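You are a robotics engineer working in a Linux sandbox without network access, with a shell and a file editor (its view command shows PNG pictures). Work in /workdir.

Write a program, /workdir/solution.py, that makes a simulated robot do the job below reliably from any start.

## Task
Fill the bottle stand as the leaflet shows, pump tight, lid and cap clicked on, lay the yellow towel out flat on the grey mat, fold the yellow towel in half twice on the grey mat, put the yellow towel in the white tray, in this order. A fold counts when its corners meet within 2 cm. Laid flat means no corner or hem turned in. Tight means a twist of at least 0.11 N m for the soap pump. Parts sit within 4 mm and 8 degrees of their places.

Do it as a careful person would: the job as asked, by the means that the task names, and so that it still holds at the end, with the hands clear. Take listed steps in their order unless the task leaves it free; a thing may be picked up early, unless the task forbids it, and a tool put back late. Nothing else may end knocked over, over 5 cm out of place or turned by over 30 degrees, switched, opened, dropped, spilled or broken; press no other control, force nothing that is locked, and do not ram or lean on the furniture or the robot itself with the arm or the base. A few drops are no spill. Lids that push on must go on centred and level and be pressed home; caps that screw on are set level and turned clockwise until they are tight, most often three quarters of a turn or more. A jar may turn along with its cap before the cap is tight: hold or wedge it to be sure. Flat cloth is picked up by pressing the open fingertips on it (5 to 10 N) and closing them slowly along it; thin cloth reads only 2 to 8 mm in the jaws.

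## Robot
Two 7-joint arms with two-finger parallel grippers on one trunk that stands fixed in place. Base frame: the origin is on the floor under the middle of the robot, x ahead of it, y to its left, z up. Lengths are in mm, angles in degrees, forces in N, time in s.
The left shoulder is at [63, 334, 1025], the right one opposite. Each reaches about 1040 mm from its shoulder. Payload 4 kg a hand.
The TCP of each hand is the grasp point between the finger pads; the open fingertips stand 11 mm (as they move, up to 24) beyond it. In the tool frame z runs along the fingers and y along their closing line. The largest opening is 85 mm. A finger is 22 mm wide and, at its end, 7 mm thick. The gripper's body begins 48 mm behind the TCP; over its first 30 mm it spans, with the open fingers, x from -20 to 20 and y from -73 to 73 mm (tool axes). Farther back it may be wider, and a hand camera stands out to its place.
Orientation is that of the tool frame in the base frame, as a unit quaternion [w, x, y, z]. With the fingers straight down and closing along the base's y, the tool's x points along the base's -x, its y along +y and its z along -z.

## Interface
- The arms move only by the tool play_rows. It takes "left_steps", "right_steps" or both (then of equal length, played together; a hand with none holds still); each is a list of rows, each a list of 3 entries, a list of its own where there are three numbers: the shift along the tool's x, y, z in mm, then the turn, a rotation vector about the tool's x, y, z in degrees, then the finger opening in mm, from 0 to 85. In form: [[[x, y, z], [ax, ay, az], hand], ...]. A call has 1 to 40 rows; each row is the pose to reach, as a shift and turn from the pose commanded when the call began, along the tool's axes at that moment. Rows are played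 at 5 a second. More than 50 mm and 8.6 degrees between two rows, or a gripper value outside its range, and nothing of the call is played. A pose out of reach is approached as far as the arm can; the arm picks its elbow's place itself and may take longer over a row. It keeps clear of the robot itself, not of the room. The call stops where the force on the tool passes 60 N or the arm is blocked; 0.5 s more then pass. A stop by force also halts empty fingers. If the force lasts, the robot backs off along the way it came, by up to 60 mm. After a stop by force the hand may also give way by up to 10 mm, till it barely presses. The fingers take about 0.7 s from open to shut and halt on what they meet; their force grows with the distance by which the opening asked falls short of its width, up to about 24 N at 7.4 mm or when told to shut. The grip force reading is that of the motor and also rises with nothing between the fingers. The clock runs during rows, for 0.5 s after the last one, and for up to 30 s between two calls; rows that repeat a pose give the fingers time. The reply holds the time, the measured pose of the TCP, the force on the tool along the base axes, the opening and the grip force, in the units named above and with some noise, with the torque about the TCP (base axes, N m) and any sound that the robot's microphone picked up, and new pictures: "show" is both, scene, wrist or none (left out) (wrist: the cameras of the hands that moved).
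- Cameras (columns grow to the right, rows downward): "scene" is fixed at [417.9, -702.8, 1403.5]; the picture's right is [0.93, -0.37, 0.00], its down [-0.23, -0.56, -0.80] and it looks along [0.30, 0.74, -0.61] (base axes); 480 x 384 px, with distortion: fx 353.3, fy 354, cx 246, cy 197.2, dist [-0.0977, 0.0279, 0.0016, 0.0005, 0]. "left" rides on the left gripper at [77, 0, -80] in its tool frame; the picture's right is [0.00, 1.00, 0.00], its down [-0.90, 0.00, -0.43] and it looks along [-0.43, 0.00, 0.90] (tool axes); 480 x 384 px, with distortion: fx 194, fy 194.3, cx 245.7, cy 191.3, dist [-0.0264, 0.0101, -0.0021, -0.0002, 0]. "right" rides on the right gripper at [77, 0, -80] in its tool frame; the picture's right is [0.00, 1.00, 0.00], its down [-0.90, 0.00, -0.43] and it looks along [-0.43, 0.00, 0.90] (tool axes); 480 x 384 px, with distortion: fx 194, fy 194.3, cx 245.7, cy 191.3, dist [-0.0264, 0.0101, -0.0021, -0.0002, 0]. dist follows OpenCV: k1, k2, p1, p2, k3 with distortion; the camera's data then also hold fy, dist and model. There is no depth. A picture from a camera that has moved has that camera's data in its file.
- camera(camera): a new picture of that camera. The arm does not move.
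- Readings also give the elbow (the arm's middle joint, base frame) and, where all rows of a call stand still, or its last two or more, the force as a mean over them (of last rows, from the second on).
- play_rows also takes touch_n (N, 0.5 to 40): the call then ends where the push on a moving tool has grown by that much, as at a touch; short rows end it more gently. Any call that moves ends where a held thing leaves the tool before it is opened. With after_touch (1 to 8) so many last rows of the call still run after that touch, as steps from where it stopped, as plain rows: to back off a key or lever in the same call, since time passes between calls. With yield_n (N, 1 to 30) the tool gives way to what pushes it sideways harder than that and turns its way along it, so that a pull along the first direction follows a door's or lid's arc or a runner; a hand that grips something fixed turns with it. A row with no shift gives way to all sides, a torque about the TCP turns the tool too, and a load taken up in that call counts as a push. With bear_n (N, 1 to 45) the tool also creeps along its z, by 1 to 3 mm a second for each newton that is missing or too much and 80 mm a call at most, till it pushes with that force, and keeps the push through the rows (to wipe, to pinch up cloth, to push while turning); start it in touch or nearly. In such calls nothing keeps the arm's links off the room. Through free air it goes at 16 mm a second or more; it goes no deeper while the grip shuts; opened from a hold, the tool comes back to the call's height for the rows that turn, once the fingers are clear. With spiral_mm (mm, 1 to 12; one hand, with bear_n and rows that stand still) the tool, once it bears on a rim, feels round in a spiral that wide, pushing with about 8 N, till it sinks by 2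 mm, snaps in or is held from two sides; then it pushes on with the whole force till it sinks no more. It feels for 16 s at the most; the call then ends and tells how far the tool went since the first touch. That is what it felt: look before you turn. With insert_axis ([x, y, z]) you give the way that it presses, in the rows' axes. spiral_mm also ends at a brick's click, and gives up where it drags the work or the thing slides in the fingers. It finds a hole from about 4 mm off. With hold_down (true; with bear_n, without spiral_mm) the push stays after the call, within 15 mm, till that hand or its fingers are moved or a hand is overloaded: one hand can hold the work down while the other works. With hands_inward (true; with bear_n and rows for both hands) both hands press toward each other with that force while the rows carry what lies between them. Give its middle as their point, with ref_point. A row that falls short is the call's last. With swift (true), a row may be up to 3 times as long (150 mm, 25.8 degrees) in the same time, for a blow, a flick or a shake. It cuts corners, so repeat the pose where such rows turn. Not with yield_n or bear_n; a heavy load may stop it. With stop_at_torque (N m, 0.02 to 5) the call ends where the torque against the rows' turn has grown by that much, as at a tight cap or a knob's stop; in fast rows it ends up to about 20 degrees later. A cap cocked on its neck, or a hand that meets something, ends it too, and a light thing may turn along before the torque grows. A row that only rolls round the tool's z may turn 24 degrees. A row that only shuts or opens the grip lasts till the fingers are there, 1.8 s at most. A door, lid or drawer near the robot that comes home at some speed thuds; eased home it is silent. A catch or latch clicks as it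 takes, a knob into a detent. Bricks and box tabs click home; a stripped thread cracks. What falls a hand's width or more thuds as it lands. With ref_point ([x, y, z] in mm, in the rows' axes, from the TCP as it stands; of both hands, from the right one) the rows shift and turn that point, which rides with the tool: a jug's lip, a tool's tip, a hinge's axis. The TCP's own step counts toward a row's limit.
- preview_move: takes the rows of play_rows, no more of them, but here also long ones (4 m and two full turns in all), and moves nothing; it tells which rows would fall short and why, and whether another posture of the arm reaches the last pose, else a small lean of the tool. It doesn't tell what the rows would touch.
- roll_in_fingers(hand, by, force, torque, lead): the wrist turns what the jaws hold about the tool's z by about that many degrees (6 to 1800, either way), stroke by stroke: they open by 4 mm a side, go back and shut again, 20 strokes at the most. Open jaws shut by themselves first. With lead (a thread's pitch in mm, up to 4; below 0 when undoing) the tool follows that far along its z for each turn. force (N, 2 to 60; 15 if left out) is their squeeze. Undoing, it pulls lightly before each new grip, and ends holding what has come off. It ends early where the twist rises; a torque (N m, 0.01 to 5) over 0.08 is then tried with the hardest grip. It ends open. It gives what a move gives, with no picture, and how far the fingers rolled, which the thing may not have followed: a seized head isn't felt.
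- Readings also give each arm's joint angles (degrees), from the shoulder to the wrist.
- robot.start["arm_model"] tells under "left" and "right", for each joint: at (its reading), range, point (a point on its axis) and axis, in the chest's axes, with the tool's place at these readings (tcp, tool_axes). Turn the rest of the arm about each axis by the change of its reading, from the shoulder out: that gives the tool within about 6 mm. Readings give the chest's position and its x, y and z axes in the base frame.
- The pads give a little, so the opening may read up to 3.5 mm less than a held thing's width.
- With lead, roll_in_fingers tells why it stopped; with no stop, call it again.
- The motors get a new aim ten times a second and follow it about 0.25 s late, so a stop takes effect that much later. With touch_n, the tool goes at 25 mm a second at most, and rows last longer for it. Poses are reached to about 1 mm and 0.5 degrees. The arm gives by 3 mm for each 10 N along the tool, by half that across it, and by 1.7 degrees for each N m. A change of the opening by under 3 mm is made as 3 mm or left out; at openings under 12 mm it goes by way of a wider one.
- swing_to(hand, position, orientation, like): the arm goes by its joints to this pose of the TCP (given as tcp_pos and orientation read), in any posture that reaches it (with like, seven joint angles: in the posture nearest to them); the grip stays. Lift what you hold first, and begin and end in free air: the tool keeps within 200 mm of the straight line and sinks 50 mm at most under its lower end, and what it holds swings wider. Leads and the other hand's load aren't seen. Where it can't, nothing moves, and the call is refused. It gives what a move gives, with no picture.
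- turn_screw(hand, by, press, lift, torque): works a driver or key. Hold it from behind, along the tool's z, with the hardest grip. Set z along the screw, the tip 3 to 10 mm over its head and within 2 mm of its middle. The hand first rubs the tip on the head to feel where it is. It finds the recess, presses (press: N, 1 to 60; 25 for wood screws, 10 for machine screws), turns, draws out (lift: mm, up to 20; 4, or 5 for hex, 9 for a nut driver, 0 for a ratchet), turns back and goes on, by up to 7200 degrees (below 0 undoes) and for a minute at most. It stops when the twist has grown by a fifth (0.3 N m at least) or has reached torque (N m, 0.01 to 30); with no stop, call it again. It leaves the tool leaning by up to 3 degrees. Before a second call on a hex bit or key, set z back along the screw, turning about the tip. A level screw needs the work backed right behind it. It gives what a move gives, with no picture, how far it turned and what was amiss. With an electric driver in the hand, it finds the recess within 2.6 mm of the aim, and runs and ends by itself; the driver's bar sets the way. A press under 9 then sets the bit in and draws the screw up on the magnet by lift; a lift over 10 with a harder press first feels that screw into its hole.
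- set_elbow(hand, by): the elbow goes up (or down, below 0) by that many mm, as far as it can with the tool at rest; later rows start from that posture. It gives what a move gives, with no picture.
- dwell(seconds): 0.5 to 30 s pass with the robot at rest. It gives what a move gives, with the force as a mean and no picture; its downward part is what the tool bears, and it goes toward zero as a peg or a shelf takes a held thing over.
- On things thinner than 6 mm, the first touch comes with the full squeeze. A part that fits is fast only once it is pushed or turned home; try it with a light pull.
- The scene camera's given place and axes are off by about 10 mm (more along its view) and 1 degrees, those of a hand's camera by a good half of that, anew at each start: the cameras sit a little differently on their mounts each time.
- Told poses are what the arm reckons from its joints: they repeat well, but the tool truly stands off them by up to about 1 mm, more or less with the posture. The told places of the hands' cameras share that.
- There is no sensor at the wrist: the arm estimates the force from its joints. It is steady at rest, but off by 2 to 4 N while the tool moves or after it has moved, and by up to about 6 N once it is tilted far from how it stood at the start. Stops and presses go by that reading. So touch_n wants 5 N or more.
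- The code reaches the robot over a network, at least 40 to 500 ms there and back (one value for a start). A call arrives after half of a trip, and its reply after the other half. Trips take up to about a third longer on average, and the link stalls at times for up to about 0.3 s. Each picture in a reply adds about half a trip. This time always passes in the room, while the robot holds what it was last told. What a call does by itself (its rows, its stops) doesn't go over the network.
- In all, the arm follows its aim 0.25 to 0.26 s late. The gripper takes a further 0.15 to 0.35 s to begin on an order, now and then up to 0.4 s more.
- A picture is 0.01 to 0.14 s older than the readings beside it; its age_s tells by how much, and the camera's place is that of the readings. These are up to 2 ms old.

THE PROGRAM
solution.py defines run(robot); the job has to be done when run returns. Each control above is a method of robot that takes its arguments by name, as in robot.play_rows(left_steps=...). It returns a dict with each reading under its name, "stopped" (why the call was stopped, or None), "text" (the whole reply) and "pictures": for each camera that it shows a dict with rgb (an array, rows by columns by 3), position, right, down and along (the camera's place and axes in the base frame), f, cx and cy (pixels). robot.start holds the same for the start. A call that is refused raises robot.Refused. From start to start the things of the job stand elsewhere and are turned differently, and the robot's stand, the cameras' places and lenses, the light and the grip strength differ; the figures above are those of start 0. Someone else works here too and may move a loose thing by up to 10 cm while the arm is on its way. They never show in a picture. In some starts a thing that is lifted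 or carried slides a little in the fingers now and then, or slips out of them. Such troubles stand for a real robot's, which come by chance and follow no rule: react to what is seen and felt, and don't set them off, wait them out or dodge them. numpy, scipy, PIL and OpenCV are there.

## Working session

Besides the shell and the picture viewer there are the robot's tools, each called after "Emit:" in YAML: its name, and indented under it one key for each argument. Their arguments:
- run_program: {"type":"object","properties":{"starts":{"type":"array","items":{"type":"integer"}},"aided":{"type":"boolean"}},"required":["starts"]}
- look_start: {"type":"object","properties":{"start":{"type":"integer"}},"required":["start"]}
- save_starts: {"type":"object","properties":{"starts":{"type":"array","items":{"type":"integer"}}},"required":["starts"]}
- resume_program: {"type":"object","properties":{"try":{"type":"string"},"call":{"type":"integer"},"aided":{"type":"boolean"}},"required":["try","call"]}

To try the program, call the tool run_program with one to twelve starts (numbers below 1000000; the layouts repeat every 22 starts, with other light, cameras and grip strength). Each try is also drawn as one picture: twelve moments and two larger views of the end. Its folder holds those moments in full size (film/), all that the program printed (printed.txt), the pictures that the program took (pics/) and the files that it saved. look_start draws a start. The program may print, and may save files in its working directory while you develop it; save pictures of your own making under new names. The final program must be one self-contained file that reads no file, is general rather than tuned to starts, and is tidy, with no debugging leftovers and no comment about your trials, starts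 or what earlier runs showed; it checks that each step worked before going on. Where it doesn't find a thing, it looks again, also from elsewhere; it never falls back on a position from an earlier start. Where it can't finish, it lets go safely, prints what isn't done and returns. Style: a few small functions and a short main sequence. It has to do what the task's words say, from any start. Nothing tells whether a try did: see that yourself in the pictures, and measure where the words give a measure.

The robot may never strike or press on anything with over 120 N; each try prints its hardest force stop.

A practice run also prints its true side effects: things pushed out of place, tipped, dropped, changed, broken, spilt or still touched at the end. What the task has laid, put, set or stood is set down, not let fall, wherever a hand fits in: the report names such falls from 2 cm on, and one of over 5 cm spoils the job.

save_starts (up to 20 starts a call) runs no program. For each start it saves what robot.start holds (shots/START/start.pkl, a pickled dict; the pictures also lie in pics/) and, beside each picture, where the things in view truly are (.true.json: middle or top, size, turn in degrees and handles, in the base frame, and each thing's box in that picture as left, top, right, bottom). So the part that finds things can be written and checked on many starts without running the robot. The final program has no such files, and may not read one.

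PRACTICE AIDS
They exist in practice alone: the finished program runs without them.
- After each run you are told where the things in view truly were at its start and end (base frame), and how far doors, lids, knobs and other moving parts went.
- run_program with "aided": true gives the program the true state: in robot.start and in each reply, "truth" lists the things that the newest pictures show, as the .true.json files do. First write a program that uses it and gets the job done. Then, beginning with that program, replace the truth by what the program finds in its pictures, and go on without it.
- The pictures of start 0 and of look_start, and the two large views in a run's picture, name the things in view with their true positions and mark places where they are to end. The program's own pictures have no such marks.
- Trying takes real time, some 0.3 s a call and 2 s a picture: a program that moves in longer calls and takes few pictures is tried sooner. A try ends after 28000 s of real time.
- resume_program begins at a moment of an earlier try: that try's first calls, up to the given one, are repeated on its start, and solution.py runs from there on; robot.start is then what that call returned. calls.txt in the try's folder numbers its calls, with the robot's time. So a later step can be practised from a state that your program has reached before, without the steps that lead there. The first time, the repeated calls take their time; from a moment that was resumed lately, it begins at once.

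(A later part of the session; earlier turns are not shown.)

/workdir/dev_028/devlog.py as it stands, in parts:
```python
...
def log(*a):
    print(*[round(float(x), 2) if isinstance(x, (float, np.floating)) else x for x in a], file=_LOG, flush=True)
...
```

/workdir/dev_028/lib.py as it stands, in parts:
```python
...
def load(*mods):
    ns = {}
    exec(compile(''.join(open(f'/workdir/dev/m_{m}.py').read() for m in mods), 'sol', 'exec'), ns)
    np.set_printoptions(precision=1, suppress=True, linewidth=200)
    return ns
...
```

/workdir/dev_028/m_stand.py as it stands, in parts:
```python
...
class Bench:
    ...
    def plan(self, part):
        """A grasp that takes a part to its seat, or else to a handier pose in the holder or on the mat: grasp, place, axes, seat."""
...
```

```bash
cd /workdir; cat dev/x12.py | cut -c1-300; for s in runs/021_start*; do grep -hE "^(F3|PINCH)" $s/log.txt | awk '/^PINCH/{w=$NF} /^F3/{print w, $0}'; done | cut -c1-330 | head -40; grep -n "def lifts\|def put_away\|def lift_plan" -A32 dev_021/m_towel.py | head -80
```

```text
V1 = dict(A=dict(end1=16, open1=24, mode1='retreat'), B=dict(end1=16, open1=44, mode1='up'), C=dict(end1=3, open1=50, mode1='pinned'), D=dict(end1=26, open1=30, mode1='retreat'))
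V2 = dict(A=dict(end2=20, open2=28, mode2='retreat', lean2=7, along2=70), B=dict(end2=28, open2=44, mode2='up', lean2=11, along2=50),
          C=dict(end2=8, open2=54, mode2='pinned', lean2=11, along2=50), D=dict(end2=26, open2=34, mode2='retreat', lean2=9, along2=45))
BASE = dict(lift='spine', high=1, d3=38, lean3=0, force3=8, least3=5, mode3='up', drag3=15)
LIFTS = {k: {**BASE, **v} for k, v in dict(hang={}, wipe=dict(drag3=50), drag=dict(high=0), deep=dict(d3=50, lean3=8, drag3=50), pin=dict(mode3='pinned', high=0, d3=30),
                                           edge=dict(lift='edge', d3=38, least3=6), corner=dict(lift='corner')).items()}
ONCE = (0, 8, 3, 18)
MOVES = {14: 'hang wipe deep edge', 16: 'wipe hang drag edge', 5: 'drag deep pin corner', 21: 'pin wipe hang edge', 2: 'deep hang wipe edge', 7: 'drag wipe edge hang'}
def choose(r, trial):
    k = (ONCE + tuple(MOVES)).index(START) + trial
    return {**V1['ABCD'[k % 4]], **V2['ABCD'[(k + k // 4) % 4]], 'v1': 'ABCD'[k % 4], 'v2': 'ABCD'[(k + k // 4) % 4], 'twice': 0 if START in ONCE else 3, 'moves': MOVES.get(START, '').split()}

def job(robot, rig):
    mat, B = begin(robot, rig)
    if START in (28, 34): return bottles(robot, rig, B)
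    towel_trials(robot, rig, Laundry(rig, mat, [B.stand]), choose, 560)
8.2} F3 {"n": 116, "t": 241.3, "v": "hang", "spread": [22, 34], "before": [[5, 1, 3], [8, 5, 9], [-4, 2, 15], [-9, -9, 21]], "off": [6.0, 12.0], "top": 787.0, "size": [144.0, 139.0, 145.0, 145.0], "after": [[3, -8, 3], [15, 2, 8], [1, -2, 16], [-18, 8, 19]]}
7.5} F3 {"n": 129, "t": 270.5, "v": "wipe", "spread": [34, 48], "before": [[3, -8, 3], [15, 2, 8], [1, -2, 16], [-18, 8, 19]], "off": [20.0, 15.0], "top": 777.0, "size": [180.0, 181.0, 171.0, 156.0], "after": [[-6, 13, 3], [18, 7, 7], [16, -16, 15], [-29, -4, 17]]}
8.2} F3 {"n": 142, "t": 299.9, "v": "deep", "spread": [48, 88], "before": [[-6, 13, 3], [18, 7, 7], [16, -16, 15], [-29, -4, 17]], "off": [-18.0, 31.0], "top": 783.0, "size": [138.0, 121.0, 150.0, 133.0], "after": [[17, -33, 3], [21, -3, 3], [4, 4, 10], [-42, 32, 3]]}
8.4} F3 {"n": 118, "t": 252.7, "v": "wipe", "spread": [22, 23], "before": [[-1, 6, 5], [4, 7, 11], [-1, 3, 17], [-1, -15, 24]], "off": [6.0, 11.0], "top": 787.0, "size": [147.0, 138.0, 135.0, 135.0], "after": [[0, 9, 9], [13, -6, 11], [-3, 3, 16], [-10, -6, 23]]}
8.4} F3 {"n": 131, "t": 281.8, "v": "hang", "spread": [23, 32], "before": [[0, 9, 9], [13, -6, 11], [-3, 3, 16], [-10, -6, 23]], "off": [22.0, 22.0], "top": 800.0, "size": [162.0, 141.0, 151.0, 155.0], "after": [[-6, 12, 3], [18, -2, 3], [1, 0, 25], [-13, -10, 27]]}
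7.3} F3 {"n": 144, "t": 308.8, "v": "drag", "spread": [32, 47], "before": [[-6, 12, 3], [18, -2, 3], [1, 0, 25], [-13, -10, 27]], "off": [-13.0, 23.0], "top": 791.0, "size": [145.0, 123.0, 148.0, 152.0], "after": [[18, 5, 5], [20, -10, 8], [-11, 5, 15], [-26, 1, 24]]}
0.0} F3 {"n": 157, "t": 333.0, "v": "edge", "spread": [47, 48], "before": [[18, 5, 5], [20, -10, 8], [-11, 5, 15], [-26, 1, 24]], "off": [-99.0, -471.0], "top": 791.0, "size": [145.0, 122.0, 146.0, 125.0], "after": [[18, 7, 5], [21, -8, 8], [-12, 4, 15], [-27, -2, 24]]}
8.8} F3 {"n": 182, "t": 389.2, "v": "deep", "spread": [27, 29], "before": [[-2, -1, 4], [0, 11, 11], [3, 6, 17], [-1, -16, 23]], "off": [-3.0, 23.0], "top": 787.0, "size": [155.0, 139.0, 131.0, 147.0], "after": [[2, 0, 5], [12, -13, 9], [-2, 13, 9], [-11, 0, 21]]}
10.3} F3 {"n": 195, "t": 417.4, "v": "hang", "spread": [29, 47], "before": [[2, 0, 5], [12, -13, 9], [-2, 13, 9], [-11, 0, 21]], "off": [20.0, 15.0], "top": 801.0, "size": [166.0, 141.0, 158.0, 159.0], "after": [[-29, 5, 3], [17, -6, 3], [13, 8, 27], [0, -7, 32]]}
7.3} F3 {"n": 208, "t": 446.5, "v": "wipe", "spread": [47, 35], "before": [[-29, 5, 3], [17, -6, 3], [13, 8, 27], [0, -7, 32]], "off": [-23.0, 26.0], "top": 799.0, "size": [153.0, 131.0, 153.0, 128.0], "after": [[4, 2, 17], [16, -2, 29], [-1, 9, 16], [-19, -9, 24]]}
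14.7} F3 {"n": 221, "t": 477.6, "v": "edge", "spread": [35, 41], "before": [[4, 2, 17], [16, -2, 29], [-1, 9, 16], [-19, -9, 24]], "off": [2.0, -33.0], "top": 802.0, "size": [173.0, 151.0, 206.0, 186.0], "after": [[-5, 0, 22], [26, -1, 17], [-6, 8, 43], [-15, -8, 37]]}
8.8} F3 {"n": 114, "t": 243.8, "v": "drag", "spread": [31, 22], "before": [[-1, 0, 3], [-1, 13, 11], [5, 5, 16], [-3, -18, 26]], "off": [-13.0, 12.0], "top": 785.0, "size": [141.0, 141.0, 143.0, 142.0], "after": [[11, -4, 4], [-5, 11, 9], [0, 4, 15], [-6, -11, 26]]}
13.1} F3 {"n": 126, "t": 272.7, "v": "deep", "spread": [22, 46], "before": [[11, -4, 4], [-5, 11, 9], [0, 4, 15], [-6, -11, 26]], "off": [2.0, 33.0], "top": 796.0, "size": [136.0, 159.0, 146.0, 142.0], "after": [[-29, 3, 3], [13, 12, 8], [17, -3, 12], [0, -13, 34]]}
10.8} F3 {"n": 138, "t": 297.8, "v": "pin", "spread": [46, 42], "before": [[-29, 3, 3], [13, 12, 8], [17, -3, 12], [0, -13, 34]], "off": [-5.0, 1.0], "top": 784.0, "size": [145.0, 146.0, 137.0, 138.0], "after": [[21, 4, 4], [-1, 12, 12], [-2, -3, 16], [-18, -13, 26]]}
9.5} F3 {"n": 151, "t": 330.5, "v": "corner", "spread": [42, 43], "before": [[21, 4, 4], [-1, 12, 12], [-2, -3, 16], [-18, -13, 26]], "off": [1.0, 13.0], "top": 782.0, "size": [157.0, 153.0, 133.0, 147.0], "after": [[18, 10, 13], [2, 8, 21], [-1, -5, 30], [-19, -13, 33]]}
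8.8} F3 {"n": 278, "t": 572.8, "v": "drag", "spread": [15, 22], "before": [[6, -4, 5], [6, 2, 15], [-3, 5, 23], [-9, -2, 26]], "off": [-9.0, 22.0], "top": 783.0, "size": [143.0, 138.0, 140.0, 146.0], "after": [[8, -3, 4], [9, 1, 15], [-3, 4, 20], [-14, -2, 26]]}
0.0} F3 {"n": 132, "t": 297.1, "v": "drag", "spread": [15, 16], "before": [[-5, 2, 6], [2, 2, 12], [8, -5, 22], [-6, 1, 25]], "off": [151.0, 439.0], "top": 784.0, "size": [168.0, 148.0, 152.0, 153.0], "after": [[-5, 2, 6], [3, 2, 12], [9, -5, 22], [-7, 1, 25]]}
4.1} F3 {"n": 143, "t": 318.7, "v": "wipe", "spread": [16, 17], "before": [[-5, 2, 6], [3, 2, 12], [9, -5, 22], [-7, 1, 25]], "off": [76.0, 1.0], "top": 784.0, "size": [169.0, 149.0, 151.0, 150.0], "after": [[-4, 2, 6], [4, 1, 12], [8, -5, 22], [-8, 1, 25]]}
10.4} F3 {"n": 157, "t": 354.0, "v": "edge", "spread": [17, 79], "before": [[-4, 2, 6], [4, 1, 12], [8, -5, 22], [-8, 1, 25]], "off": [45.0, -6.0], "top": 792.0, "size": [145.0, 171.0, 133.0, 188.0], "after": [[-4, 46, 43], [-8, 14, 30], [11, -32, 20], [0, -27, 28]]}
415:    def lifts(self, quarter, tray):
416-        """Plans that take the folded towel by its last crease and lay it in the tray."""
417-        along, inward = level(quarter[1] - quarter[0]), level(quarter[0] + quarter[1] - quarter[2] - quarter[3])
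418-        if K['lift'] == 'corner':
419-            inward = unit(along - inward)
420-            point, length = quarter[0] + K['s3'] * inward, 212 - K['s3']
421-            pinches = [(hand, pinch_at(hand, point, azimuth, 85)) for hand, azimuth in product(self.rig.hands, (heading(inward), heading(-inward)))]
422-        elif K['lift'] == 'edge':
423-            inward = -inward
424-            point, length = quarter[0] + 50 * along + K['d3'] * inward, 150 - K['d3']
425-            pinches = [(hand, pinch_across(hand, point, inward, side, 54, 16)) for hand, side in product(self.rig.hands, (90, -90))]
426-        else:
427-            point, length = quarter[2:].mean(0) + K['d3'] * inward, 160 - K['d3']
428-            pinches = [(hand, pinch_across(hand, point, inward, side, K['d3'] + 18, K['lean3'])) for hand, side in product(self.rig.hands, (90, -90))]
429-        held = frame(quarter.mean(0), heading(inward)).local(point) * (1, 1, 0)
430-        for (hand, pinch), azimuth in product(pinches, range(0, 360, 90)):
431-            way = tray.R @ toward(azimuth + 45 * (K['lift'] == 'corner'))
432-            twist, end = wrap(heading(way) - heading(inward)), frame(at_height(tray.p, self.top + 10), heading(way)).place(held)
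433-            if K['high']:
434-                down = descent(end, way, length, K.get('drag3', 15))
435-                lifted, top = point + 0.6 * length * inward + (length + 50) * UP, at_height(down[0], self.top + length + 50)
436-                steps = [(point + 15 * inward + 60 * UP, 0), (lifted, 0), *((lifted + (top - lifted) * s, s) for s in (0.25, 0.5, 0.75, 1, 1, 1)), *((p, 1) for p in down)]
437-            else:
438-                lifted, entry = point - 20 * inward + 65 * UP, end + 190 * way + 62 * UP
439-                steps = [(lifted, 0), *((lifted + (entry - lifted) * s, s) for s in (0.33, 0.66, 1)), (end + 60 * way + 50 * UP, 1),
440-                         (end - 8 * way + 25 * UP, 1), (end + 7 * UP, 1), (end + 7 * UP, 1)]
441-            yield abs(twist), {hand: (pinch, held_way(hand, [(p, heading(pinch.axes[:, 0]) + share * twist) for p, share in steps]))}
442-
443-    def best_lift(self, quarter, tray):
444-        return max(((self.rate(plan) - twist / 500, plan) for twist, plan in self.lifts(quarter, tray)), key=itemgetter(0))
445-
446-    def find_tray(self):
447-        for target in (self.mat.at(-80, -350 * self.side), self.mat.at(80, -420 * self.side), self.mat.at(-80, -520 * self.side)):
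--
455:    def put_away(self, quarter, tray):
456-        """Lays the folded towel in the tray; gives the corners that should now bound it."""
457-        worth, plan = self.best_lift(quarter, tray)
458-        (hand, (pinch, way)), = plan.items()
459-        twist = heading(way[-1][1][:, 0]) - heading(pinch.axes[:, 0])
460-        log('PLAN tray', worth, self.rate(plan), hand.name, round(heading(pinch.axes[:, 0])), round(angle_between(pinch.axes[:, 2], -UP)), round(wrap(twist)), way[-1][0].round().tolist())
461-        try:
462-            if self.pinch(plan, K.get('force3', 8), 3 if K['lift'] != 'spine' else 13).min() < K.get('least3', 5):
463-                raise Trouble("the fingers missed a layer of the towel")
464-            self.carry({hand: way})
465-        finally:
466-            self.release(plan, pinch.opening, -turn(twist * UP) @ unit(pinch.sweep), K.get('mode3', 'up'))
467-        self.where = at_height(tray.p, self.top)
468-        return self.where + (quarter - quarter.mean(0)) @ turn(twist * UP).T
469-
470-    def note(self, cloth):
471-        pass
472-
473-    def phase(self, tag):
474-        pass
```

```bash
cd /workdir; python3 - <<'E'
import json,glob,numpy as np
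f=lambda c:str(np.asarray(c).round().astype(int).tolist()).replace(' ','')
for run in ('029','028','027'):
  for p in sorted(glob.glob(f'runs/{run}_start*/log.txt')):
    st=p.split('start')[1].split('/')[0]; marks=[]; plan=''; w=''
    for l in open(p):
        if l.startswith('MARK'): marks.append(l.split('] ')[1].replace(' ','')+']')
        if l.startswith('PLAN fold'): plan=l[10:].strip().replace("'left'",'l').replace("'right'",'r').replace(' ','')
        if l.startswith('PINCH'): w='/'.join(x.split(': ')[1] for x in l.strip()[7:-1].split(', '))
        if l.startswith('F1 '):
            d=json.loads(l[3:]); b,a=np.array(d['before']),np.array(d['after'])
            print(run,st,'ids',d['ids'],'b',f(b[:,:2]),'res',f((a[2:]-a[:2])[:,:2]),'fix',f((a-b)[:2,:2]),'marks',''.join(marks[-4:]),w,plan[plan.index('['):]); break
E
```

```text
029 10 ids [3, 0] b [[-5,-155],[8,155],[-296,-155],[-276,155]] res [[1,2],[12,-6]] fix [[0,0],[2,0]] marks [-2,-1][-1,0][0,0][-1,-1] 4.4/4.8 [(l,92,0,0,8),(r,92,0,0,20)]
029 13 ids [3, 0] b [[-6,-156],[5,154],[-296,-155],[-280,152]] res [[10,1],[11,-3]] fix [[1,0],[3,0]] marks [0,-1][1,2][-6,-1][-2,1] 5.1/5.1 [(l,95,0,0,6),(r,94,0,0,22)]
029 16 ids [3, 0] b [[-4,-157],[5,156],[-294,-155],[-286,156]] res [[5,9],[-2,3]] fix [[-1,-4],[3,-2]] marks [0,0][0,1][-1,-1][-1,-2] 3.8/3.8 [(l,87,0,0,10),(r,-94,0,0,16)]
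029 18 ids [2, 1] b [[-1,-156],[3,147],[-295,-162],[-292,156]] res [[0,8],[0,0]] fix [[0,-2],[0,6]] marks [-8,-4][1,3][-6,5][0,-2] 3.6/4.0 [(l,-43,16,0,33),(r,-46,0,0,0)]
029 21 ids [3, 2] b [[-8,-144],[10,147],[-314,-143],[-301,146]] res [[1,-4],[4,-4]] fix [[6,1],[7,2]] marks [3,-2][0,0][2,-2][-1,-2] 2.3/3.9 [(l,-45,12,0,25),(r,-44,0,0,0)]
029 25 ids [3, 0] b [[-6,-157],[6,157],[-298,-152],[-282,149]] res [[-1,3],[-7,-4]] fix [[-1,0],[4,-2]] marks [-1,0][1,1][0,-1][1,1] 4.5/4.5 [(l,90,0,0,8),(r,87,0,0,18)]
029 3 ids [3, 0] b [[-7,-158],[10,155],[-297,-153],[-280,151]] res [[-2,4],[-2,-3]] fix [[0,1],[4,-1]] marks [-3,-2][0,2][3,-1][0,1] 5.2/3.8 [(l,89,0,0,6),(r,88,0,0,16)]
029 32 ids [3, 0] b [[-6,-156],[6,155],[-297,-154],[-282,154]] res [[3,2],[11,-10]] fix [[0,0],[3,0]] marks [-1,-2][1,0][-2,-1][-3,-1] 4.4/4.8 [(l,93,0,0,4),(r,93,0,0,20)]
029 35 ids [3, 0] b [[-4,-157],[7,153],[-294,-156],[-280,152]] res [[1,5],[-5,-3]] fix [[4,1],[2,-1]] marks [-1,-2][-1,2][-1,-2][1,2] 4.4/4.4 [(l,94,0,0,8),(r,93,0,0,22)]
029 5 ids [0, 3] b [[3,-157],[0,159],[-281,-156],[-291,157]] res [[14,9],[-2,4]] fix [[2,0],[0,0]] marks [-2,-1][-1,2][-1,-3][-2,-3] 4.9/5.9 [(l,91,0,0,18),(r,89,0,0,8)]
029 54 ids [3, 0] b [[-6,-157],[8,154],[-296,-153],[-282,153]] res [[2,5],[11,-6]] fix [[-2,-1],[1,1]] marks [-2,-2][1,2][3,-2][-2,-1] 5.0/6.3 [(l,95,0,0,6),(r,93,0,0,22)]
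029 8 ids [1, 0] b [[-4,-146],[6,146],[-312,-146],[-311,144]] res [[4,10],[3,2]] fix [[0,-2],[4,1]] marks [-1,2][0,2][-3,0][-2,-2] 4.8/4.8 [(l,89,0,0,14),(r,88,0,0,16)]
028 10 ids [0, 3] b [[10,-155],[-8,156],[-277,-155],[-299,154]] res [[-6,14],[-6,9]] fix [[2,1],[2,0]] marks [-2,0][0,1][1,0][-1,-1] 4.0/4.4 [(l,93,0,6),(r,92,0,20)]
028 13 ids [0, 3] b [[5,-152],[-6,154],[-280,-154],[-298,158]] res [[7,17],[-5,10]] fix [[1,-1],[3,1]] marks [-1,0][1,2][-4,-2][-2,3] 4.9/4.9 [(l,93,0,6),(r,94,0,18)]
028 16 ids [1, 0] b [[1,-148],[0,149],[-309,-143],[-311,145]] res [[1,13],[1,2]] fix [[1,0],[5,0]] marks [-1,-2][0,0][-2,-2][-1,0] 4.9/4.5 [(l,87,0,12),(r,86,0,16)]
028 18 ids [3, 2] b [[-12,-149],[13,141],[-311,-147],[-300,139]] res [[2,-1],[1,2]] fix [[2,1],[3,0]] marks [-8,-3][1,2][-7,3][2,-3] 5.5/5.2 [(l,-40,12,31),(r,-40,0,0)]
028 21 ids [3, 2] b [[-9,-145],[11,146],[-313,-141],[-299,147]] res [[10,0],[6,-2]] fix [[-2,-1],[11,0]] marks [3,-1][1,-1][4,1][-2,-2] 3.9/3.9 [(l,-44,12,27),(r,-43,0,0)]
028 25 ids [0, 3] b [[9,-154],[-9,157],[-280,-154],[-300,152]] res [[-5,12],[-7,10]] fix [[3,1],[3,-2]] marks [0,-1][0,2][0,1][-1,-1] 3.9/4.5 [(l,92,0,6),(r,91,0,18)]
028 3 ids [0, 3] b [[8,-155],[-6,158],[-282,-150],[-297,152]] res [[9,17],[-9,14]] fix [[0,0],[3,-1]] marks [-3,0][1,3][2,-1][-2,1] 5.6/3.8 [(l,93,0,6),(r,90,0,18)]
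028 35 ids [0, 3] b [[8,-153],[-6,156],[-278,-151],[-295,155]] res [[-3,13],[-2,11]] fix [[0,0],[8,-2]] marks [-1,-2][-1,2][-3,-3][1,1] 4.8/4.4 [(l,94,0,6),(r,93,0,20)]
028 5 ids [3, 0] b [[-1,-161],[1,156],[-290,-159],[-286,153]] res [[4,11],[-2,7]] fix [[0,0],[6,0]] marks [-1,-2][1,3][1,-5][-1,0] 4.9/6.8 [(l,87,0,18),(r,85,0,6)]
028 54 ids [0, 3] b [[8,-154],[-7,156],[-282,-152],[-299,153]] res [[2,15],[-7,13]] fix [[0,0],[1,0]] marks [-2,-1][1,1][1,-2][-2,-1] 4.3/5.0 [(l,97,0,6),(r,95,0,22)]
028 8 ids [1, 0] b [[-2,-149],[3,147],[-307,-148],[-311,145]] res [[1,12],[0,2]] fix [[1,0],[6,-1]] marks [-1,0][0,-2][-2,0][1,-3] 4.3/4.8 [(l,88,0,12),(r,-93,0,16)]
027 10 ids [0, 3] b [[8,-155],[-5,158],[-279,-154],[-296,155]] res [[-5,12],[-2,10]] fix [[2,2],[3,-2]] marks [-2,-1][-1,1][-1,-1][-1,0] 4.4/4.4 [(l,94,0,6),(r,93,0,18)]
027 13 ids [3, 0] b [[-9,-156],[8,151],[-300,-155],[-277,155]] res [[0,5],[9,-6]] fix [[0,0],[5,1]] marks [1,-1][0,3][-2,1][-1,1] 6.5/4.9 [(l,89,0,6),(r,89,0,16)]
027 16 ids [0, 3] b [[2,-155],[-1,157],[-290,-156],[-292,158]] res [[11,14],[5,5]] fix [[1,-1],[4,3]] marks [1,0][-2,2][-3,-3][-1,-2] 4.5/4.5 [(l,91,0,10),(r,90,0,16)]
027 18 ids [3, 2] b [[-13,-149],[13,142],[-311,-147],[-301,139]] res [[4,0],[0,5]] fix [[1,1],[4,-1]] marks [-8,-3][0,3][-7,3][1,-4] 5.2/5.5 [(l,-40,12,29),(r,-40,0,0)]
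027 21 ids [3, 2] b [[-9,-144],[9,146],[-317,-140],[-301,145]] res [[2,1],[1,2]] fix [[6,0],[5,2]] marks [2,-1][0,1][3,-1][-2,0] 2.3/3.9 [(l,-44,12,27),(r,-43,0,0)]
027 25 ids [3, 0] b [[-7,-158],[7,155],[-299,-150],[-282,151]] res [[-1,5],[-7,-2]] fix [[0,0],[5,-2]] marks [-1,-1][1,2][-1,1][-1,0] 3.9/3.9 [(l,89,0,8),(r,87,0,16)]
027 3 ids [3, 0] b [[1,-160],[2,157],[-290,-158],[-291,155]] res [[-2,5],[10,-5]] fix [[1,1],[-4,1]] marks [-2,-2][0,1][1,-1][-2,2] 3.8/3.8 [(l,88,0,10),(r,88,0,16)]
027 32 ids [3, 0] b [[-6,-157],[7,155],[-298,-153],[-282,153]] res [[-1,3],[1,-2]] fix [[0,0],[7,-1]] marks [0,-3][0,0][-1,-2][-2,-2] 4.0/4.8 [(l,93,0,6),(r,92,0,20)]
027 35 ids [0, 3] b [[6,-153],[-5,156],[-279,-152],[-296,154]] res [[15,19],[-2,11]] fix [[4,0],[3,-1]] marks [0,-2][0,1][-3,-2][0,-1] 4.4/6.0 [(l,94,0,8),(r,93,0,20)]
027 5 ids [3, 0] b [[-2,-160],[2,158],[-291,-158],[-291,155]] res [[1,11],[-1,6]] fix [[-1,0],[6,-1]] marks [-1,-1][1,0][0,-3][0,-1] 4.9/4.9 [(l,88,0,18),(r,87,0,10)]
027 54 ids [3, 0] b [[-7,-157],[7,154],[-296,-153],[-281,153]] res [[-3,5],[-3,-3]] fix [[0,0],[4,-2]] marks [-1,-2][1,1][2,-1][-2,-1] 5.0/5.0 [(l,94,0,6),(r,93,0,22)]
027 8 ids [1, 0] b [[4,-148],[-3,148],[-304,-146],[-310,141]] res [[2,14],[0,2]] fix [[1,-1],[4,0]] marks [-1,-1][0,-1][-2,1][0,-3] 4.3/4.8 [(l,86,0,12),(r,85,0,16)]
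```

```bash
cd /workdir; python3 - <<'E'
import json,glob,numpy as np
f=lambda c:str(np.asarray(c).round().astype(int).tolist()).replace(' ','')
rows=[]
for run in ('025','026','027','028'):
  for p in sorted(glob.glob(f'runs/{run}_start*/log.txt')):
    st=p.split('start')[1].split('/')[0]; plan=''; w=''
    for l in open(p):
        if l.startswith('PLAN fold'): plan=eval(l[l.index('['):]); hd=float(l.split()[3])
        if l.startswith('PINCH'): w=[float(x.split(': ')[1]) for x in l.strip()[7:-1].split(', ')]
        if l.startswith('F1 '):
            d=json.loads(l[3:])
            if 'carried' not in d or abs(hd)>20: continue
            b,a,c,q=(np.array(d[k]) for k in ('before','after','carried','pinched'))
            import pickle
            # which pair is the left hand's
            pk=sorted(glob.glob(f'runs/{run}_start{st}/v/{d["n"]:03d}_*.pkl'))[0]; T=[t for t in pickle.load(open(pk,'rb'))['truth'] if 'towel' in t['name']][0]
            oc=np.array(T['own_corners']); left=int(oc[d['ids'][1]][1]>oc[d['ids'][0]][1])
            for k in (0,1):
                h=0 if k==left else 1; s=(1,-1)[k]
                rows.append((plan[h][-1],plan[h][0][0],run,st,w[h],f((q[2+k]-b[2+k])*(1,s,1)),f((c[2+k]-b[k])*(1,s,1)),f((a[2+k]-b[k])*(1,s,1)),int(b[k][0]-b[2+k][0])))
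for r in sorted(rows): print(*r)
E
```

```text
4 l 025 13 4.3 [33,0,14] [-29,-6,13] [0,-9,12] 291
6 l 025 10 4.0 [35,-1,14] [-29,-5,13] [-1,-8,11] 292
6 l 025 3 4.5 [32,-3,13] [-28,-10,20] [1,-12,14] 291
6 l 026 13 6.5 [35,2,16] [-34,9,20] [-3,4,14] 292
6 l 026 3 3.8 [35,0,13] [-32,9,18] [1,4,15] 290
6 l 026 54 5.0 [36,1,12] [-34,11,13] [4,5,13] 292
6 l 027 10 4.4 [35,-2,11] [-35,-5,16] [1,-8,11] 291
6 l 027 13 6.5 [35,0,16] [-32,10,18] [0,5,12] 291
6 l 027 32 4.0 [36,0,12] [-33,9,13] [-1,3,13] 292
6 l 027 54 5.0 [33,0,13] [-33,10,13] [-3,5,12] 289
6 l 028 10 4.0 [34,-2,14] [-33,-4,13] [-4,-9,11] 291
6 l 028 13 4.9 [36,1,15] [-35,-6,20] [-2,-11,11] 292
6 l 028 25 3.9 [33,-3,15] [-34,-4,18] [-4,-8,14] 291
6 l 028 3 5.6 [33,-3,14] [-36,-8,18] [-6,-13,13] 291
6 l 028 35 4.8 [36,-1,13] [-35,-7,17] [6,-9,11] 289
6 l 028 54 4.3 [32,-3,15] [-34,-7,15] [-6,-13,10] 292
6 r 025 5 3.6 [34,16,27] [-37,21,33] [-14,7,11] 288
6 r 028 5 6.8 [32,-2,15] [-33,-9,18] [4,-7,11] 287
8 l 025 0 4.3 [33,-2,14] [-30,-9,16] [3,-7,14] 291
8 l 026 10 4.8 [36,2,13] [-35,9,16] [-1,2,14] 292
8 l 026 16 4.5 [34,0,14] [-34,5,11] [6,6,8] 289
8 l 026 25 4.5 [34,0,15] [-31,10,19] [-1,5,15] 291
8 l 027 25 3.9 [34,-2,15] [-34,12,20] [-1,5,15] 292
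8 l 027 35 4.4 [36,-2,13] [-35,-6,18] [1,-10,11] 291
8 r 026 5 4.3 [33,-1,13] [-33,-8,19] [6,-6,14] 289
10 l 025 0 4.7 [34,-1,16] [-27,-7,14] [9,-8,6] 290
10 l 025 13 4.3 [36,11,34] [-31,-1,41] [15,-4,0] 293
10 l 025 16 3.8 [35,-2,13] [-26,-10,6] [5,-8,6] 291
10 l 025 3 3.8 [32,1,10] [-32,-5,19] [-1,-2,15] 282
10 l 025 7 4.3 [34,-2,13] [-27,-9,15] [10,-7,12] 291
10 l 027 16 4.5 [36,0,12] [-32,-7,10] [9,-8,6] 291
10 l 027 3 3.8 [33,0,11] [-35,8,19] [-1,6,15] 291
10 r 025 0 5.8 [35,-3,27] [-42,8,32] [23,12,2] 279
10 r 025 5 4.3 [34,1,12] [-33,8,16] [3,8,16] 292
10 r 027 5 4.9 [32,-1,12] [-33,-7,14] [5,-5,13] 293
12 l 025 16 3.8 [33,-2,13] [-29,-3,15] [7,-4,13] 310
12 l 025 16 6.3 [36,8,18] [-26,1,23] [10,1,1] 311
12 l 025 8 4.3 [34,-2,11] [-30,-5,16] [11,-2,12] 309
12 l 027 8 4.3 [35,-2,12] [-35,-3,16] [4,-2,13] 307
12 l 028 16 4.9 [36,-1,12] [-34,-3,12] [6,-2,12] 311
12 l 028 8 4.3 [35,-1,11] [-35,-5,16] [6,-1,11] 314
12 r 025 7 4.1 [34,1,12] [-36,13,16] [8,11,13] 286
12 r 026 16 3.8 [34,-1,11] [-33,-3,14] [6,-1,15] 295
14 l 025 10 3.5 [35,17,34] [-32,5,35] [2,-4,8] 300
14 l 026 8 4.3 [36,1,10] [-34,10,15] [9,12,13] 312
14 r 025 0 4.7 [34,3,12] [-34,15,16] [12,11,17] 287
14 r 025 13 4.3 [34,11,10] [-37,23,11] [-4,20,13] 292
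14 r 025 8 4.8 [35,-1,13] [-36,12,9] [2,11,7] 311
14 r 026 8 4.3 [34,0,13] [-36,-3,5] [0,-5,4] 304
16 r 025 16 5.9 [34,3,11] [-36,16,14] [2,13,14] 291
16 r 025 3 3.8 [34,1,10] [-37,14,15] [-2,16,21] 290
16 r 026 13 4.3 [33,2,11] [-34,0,14] [2,5,20] 288
16 r 026 25 3.9 [31,-3,10] [-35,0,13] [-2,4,18] 289
16 r 026 3 3.8 [33,-2,10] [-35,0,15] [-1,4,21] 289
16 r 027 13 4.9 [33,1,11] [-35,-1,18] [14,5,9] 285
16 r 027 16 4.5 [35,4,10] [-36,13,16] [12,13,17] 292
16 r 027 25 3.9 [32,-2,10] [-33,0,16] [-2,4,21] 289
16 r 027 3 3.8 [34,0,14] [-35,1,17] [6,4,17] 293
16 r 027 8 4.8 [33,-1,12] [-34,14,6] [3,13,6] 308
16 r 028 16 4.5 [36,-1,12] [-34,15,6] [2,13,7] 310
16 r 028 8 4.8 [33,2,9] [-34,14,7] [2,12,7] 305
18 l 025 5 4.3 [32,-1,12] [-30,2,10] [2,1,12] 290
18 l 025 7 4.1 [36,0,13] [-27,-3,10] [3,-1,14] 296
18 l 027 5 4.9 [34,-1,13] [-35,12,10] [0,11,14] 289
18 l 028 5 4.9 [32,1,15] [-36,13,15] [4,11,12] 289
18 r 025 10 6.4 [33,4,9] [-39,16,13] [-3,13,18] 286
18 r 025 13 4.3 [32,3,11] [-35,15,16] [1,13,16] 285
18 r 025 16 4.5 [35,5,15] [-37,19,20] [11,15,10] 309
18 r 027 10 4.4 [33,4,10] [-35,15,14] [-3,14,20] 287
18 r 028 13 4.9 [34,5,9] [-33,18,18] [8,16,18] 285
18 r 028 25 4.5 [33,1,11] [-35,12,15] [-2,13,18] 289
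18 r 028 3 3.8 [34,0,9] [-33,12,15] [9,17,19] 290
20 l 026 5 6.8 [34,0,12] [-35,14,12] [2,13,15] 292
20 r 025 10 4.4 [35,7,10] [-36,22,11] [0,14,13] 314
20 r 025 16 5.9 [32,2,11] [-36,16,9] [0,16,12] 313
20 r 025 3 4.5 [38,7,10] [-33,15,17] [8,7,8] 295
20 r 026 10 4.4 [32,1,12] [-36,2,16] [9,4,14] 287
20 r 027 32 4.8 [33,2,10] [-36,4,14] [8,3,12] 289
20 r 027 35 6.0 [33,3,15] [-36,15,19] [19,19,8] 285
20 r 028 10 4.4 [33,2,12] [-36,17,19] [-4,15,19] 287
20 r 028 35 4.4 [32,0,13] [-36,15,19] [-3,13,16] 286
22 l 025 5 4.3 [33,0,11] [-28,-5,12] [0,-5,18] 297
22 r 026 54 6.3 [31,3,9] [-34,3,13] [12,4,10] 288
22 r 027 54 5.0 [33,1,11] [-33,3,16] [1,5,18] 288
22 r 028 54 5.0 [33,2,11] [-35,16,17] [2,15,16] 290
26 r 025 7 4.9 [34,5,10] [-34,21,17] [10,13,17] 286
```

```bash
cd /workdir; ls; wc -l dev/*.py
```

```text
__pycache__
dev
dev_021
dev_022
dev_025
dev_027
dev_028
pics
runs
shots
solution.py
start0
sur
tools
viz
    31 dev/base0.py
    47 dev/devlog.py
    30 dev/lib.py
   164 dev/m_geometry.py
   225 dev/m_motion.py
   490 dev/m_stand.py
   118 dev/m_things.py
   522 dev/m_towel.py
   189 dev/m_view.py
   273 dev/old2_motion.py
   190 dev/old2_view.py
   177 dev/old_motion.py
   363 dev/old_towel.py
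    23 dev/x1.py
     9 dev/x10.py
    15 dev/x11.py
    17 dev/x12.py
    16 dev/x13.py
    17 dev/x14.py
    17 dev/x15.py
    16 dev/x16.py
    22 dev/x17.py
    16 dev/x18.py
    34 dev/x2.py
    62 dev/x3.py
    63 dev/x4.py
    78 dev/x5.py
    80 dev/x6.py
    34 dev/x7.py
    30 dev/x8.py
    40 dev/x9.py
    77 dev/xc.py
   116 dev/xt.py
  3601 total
```

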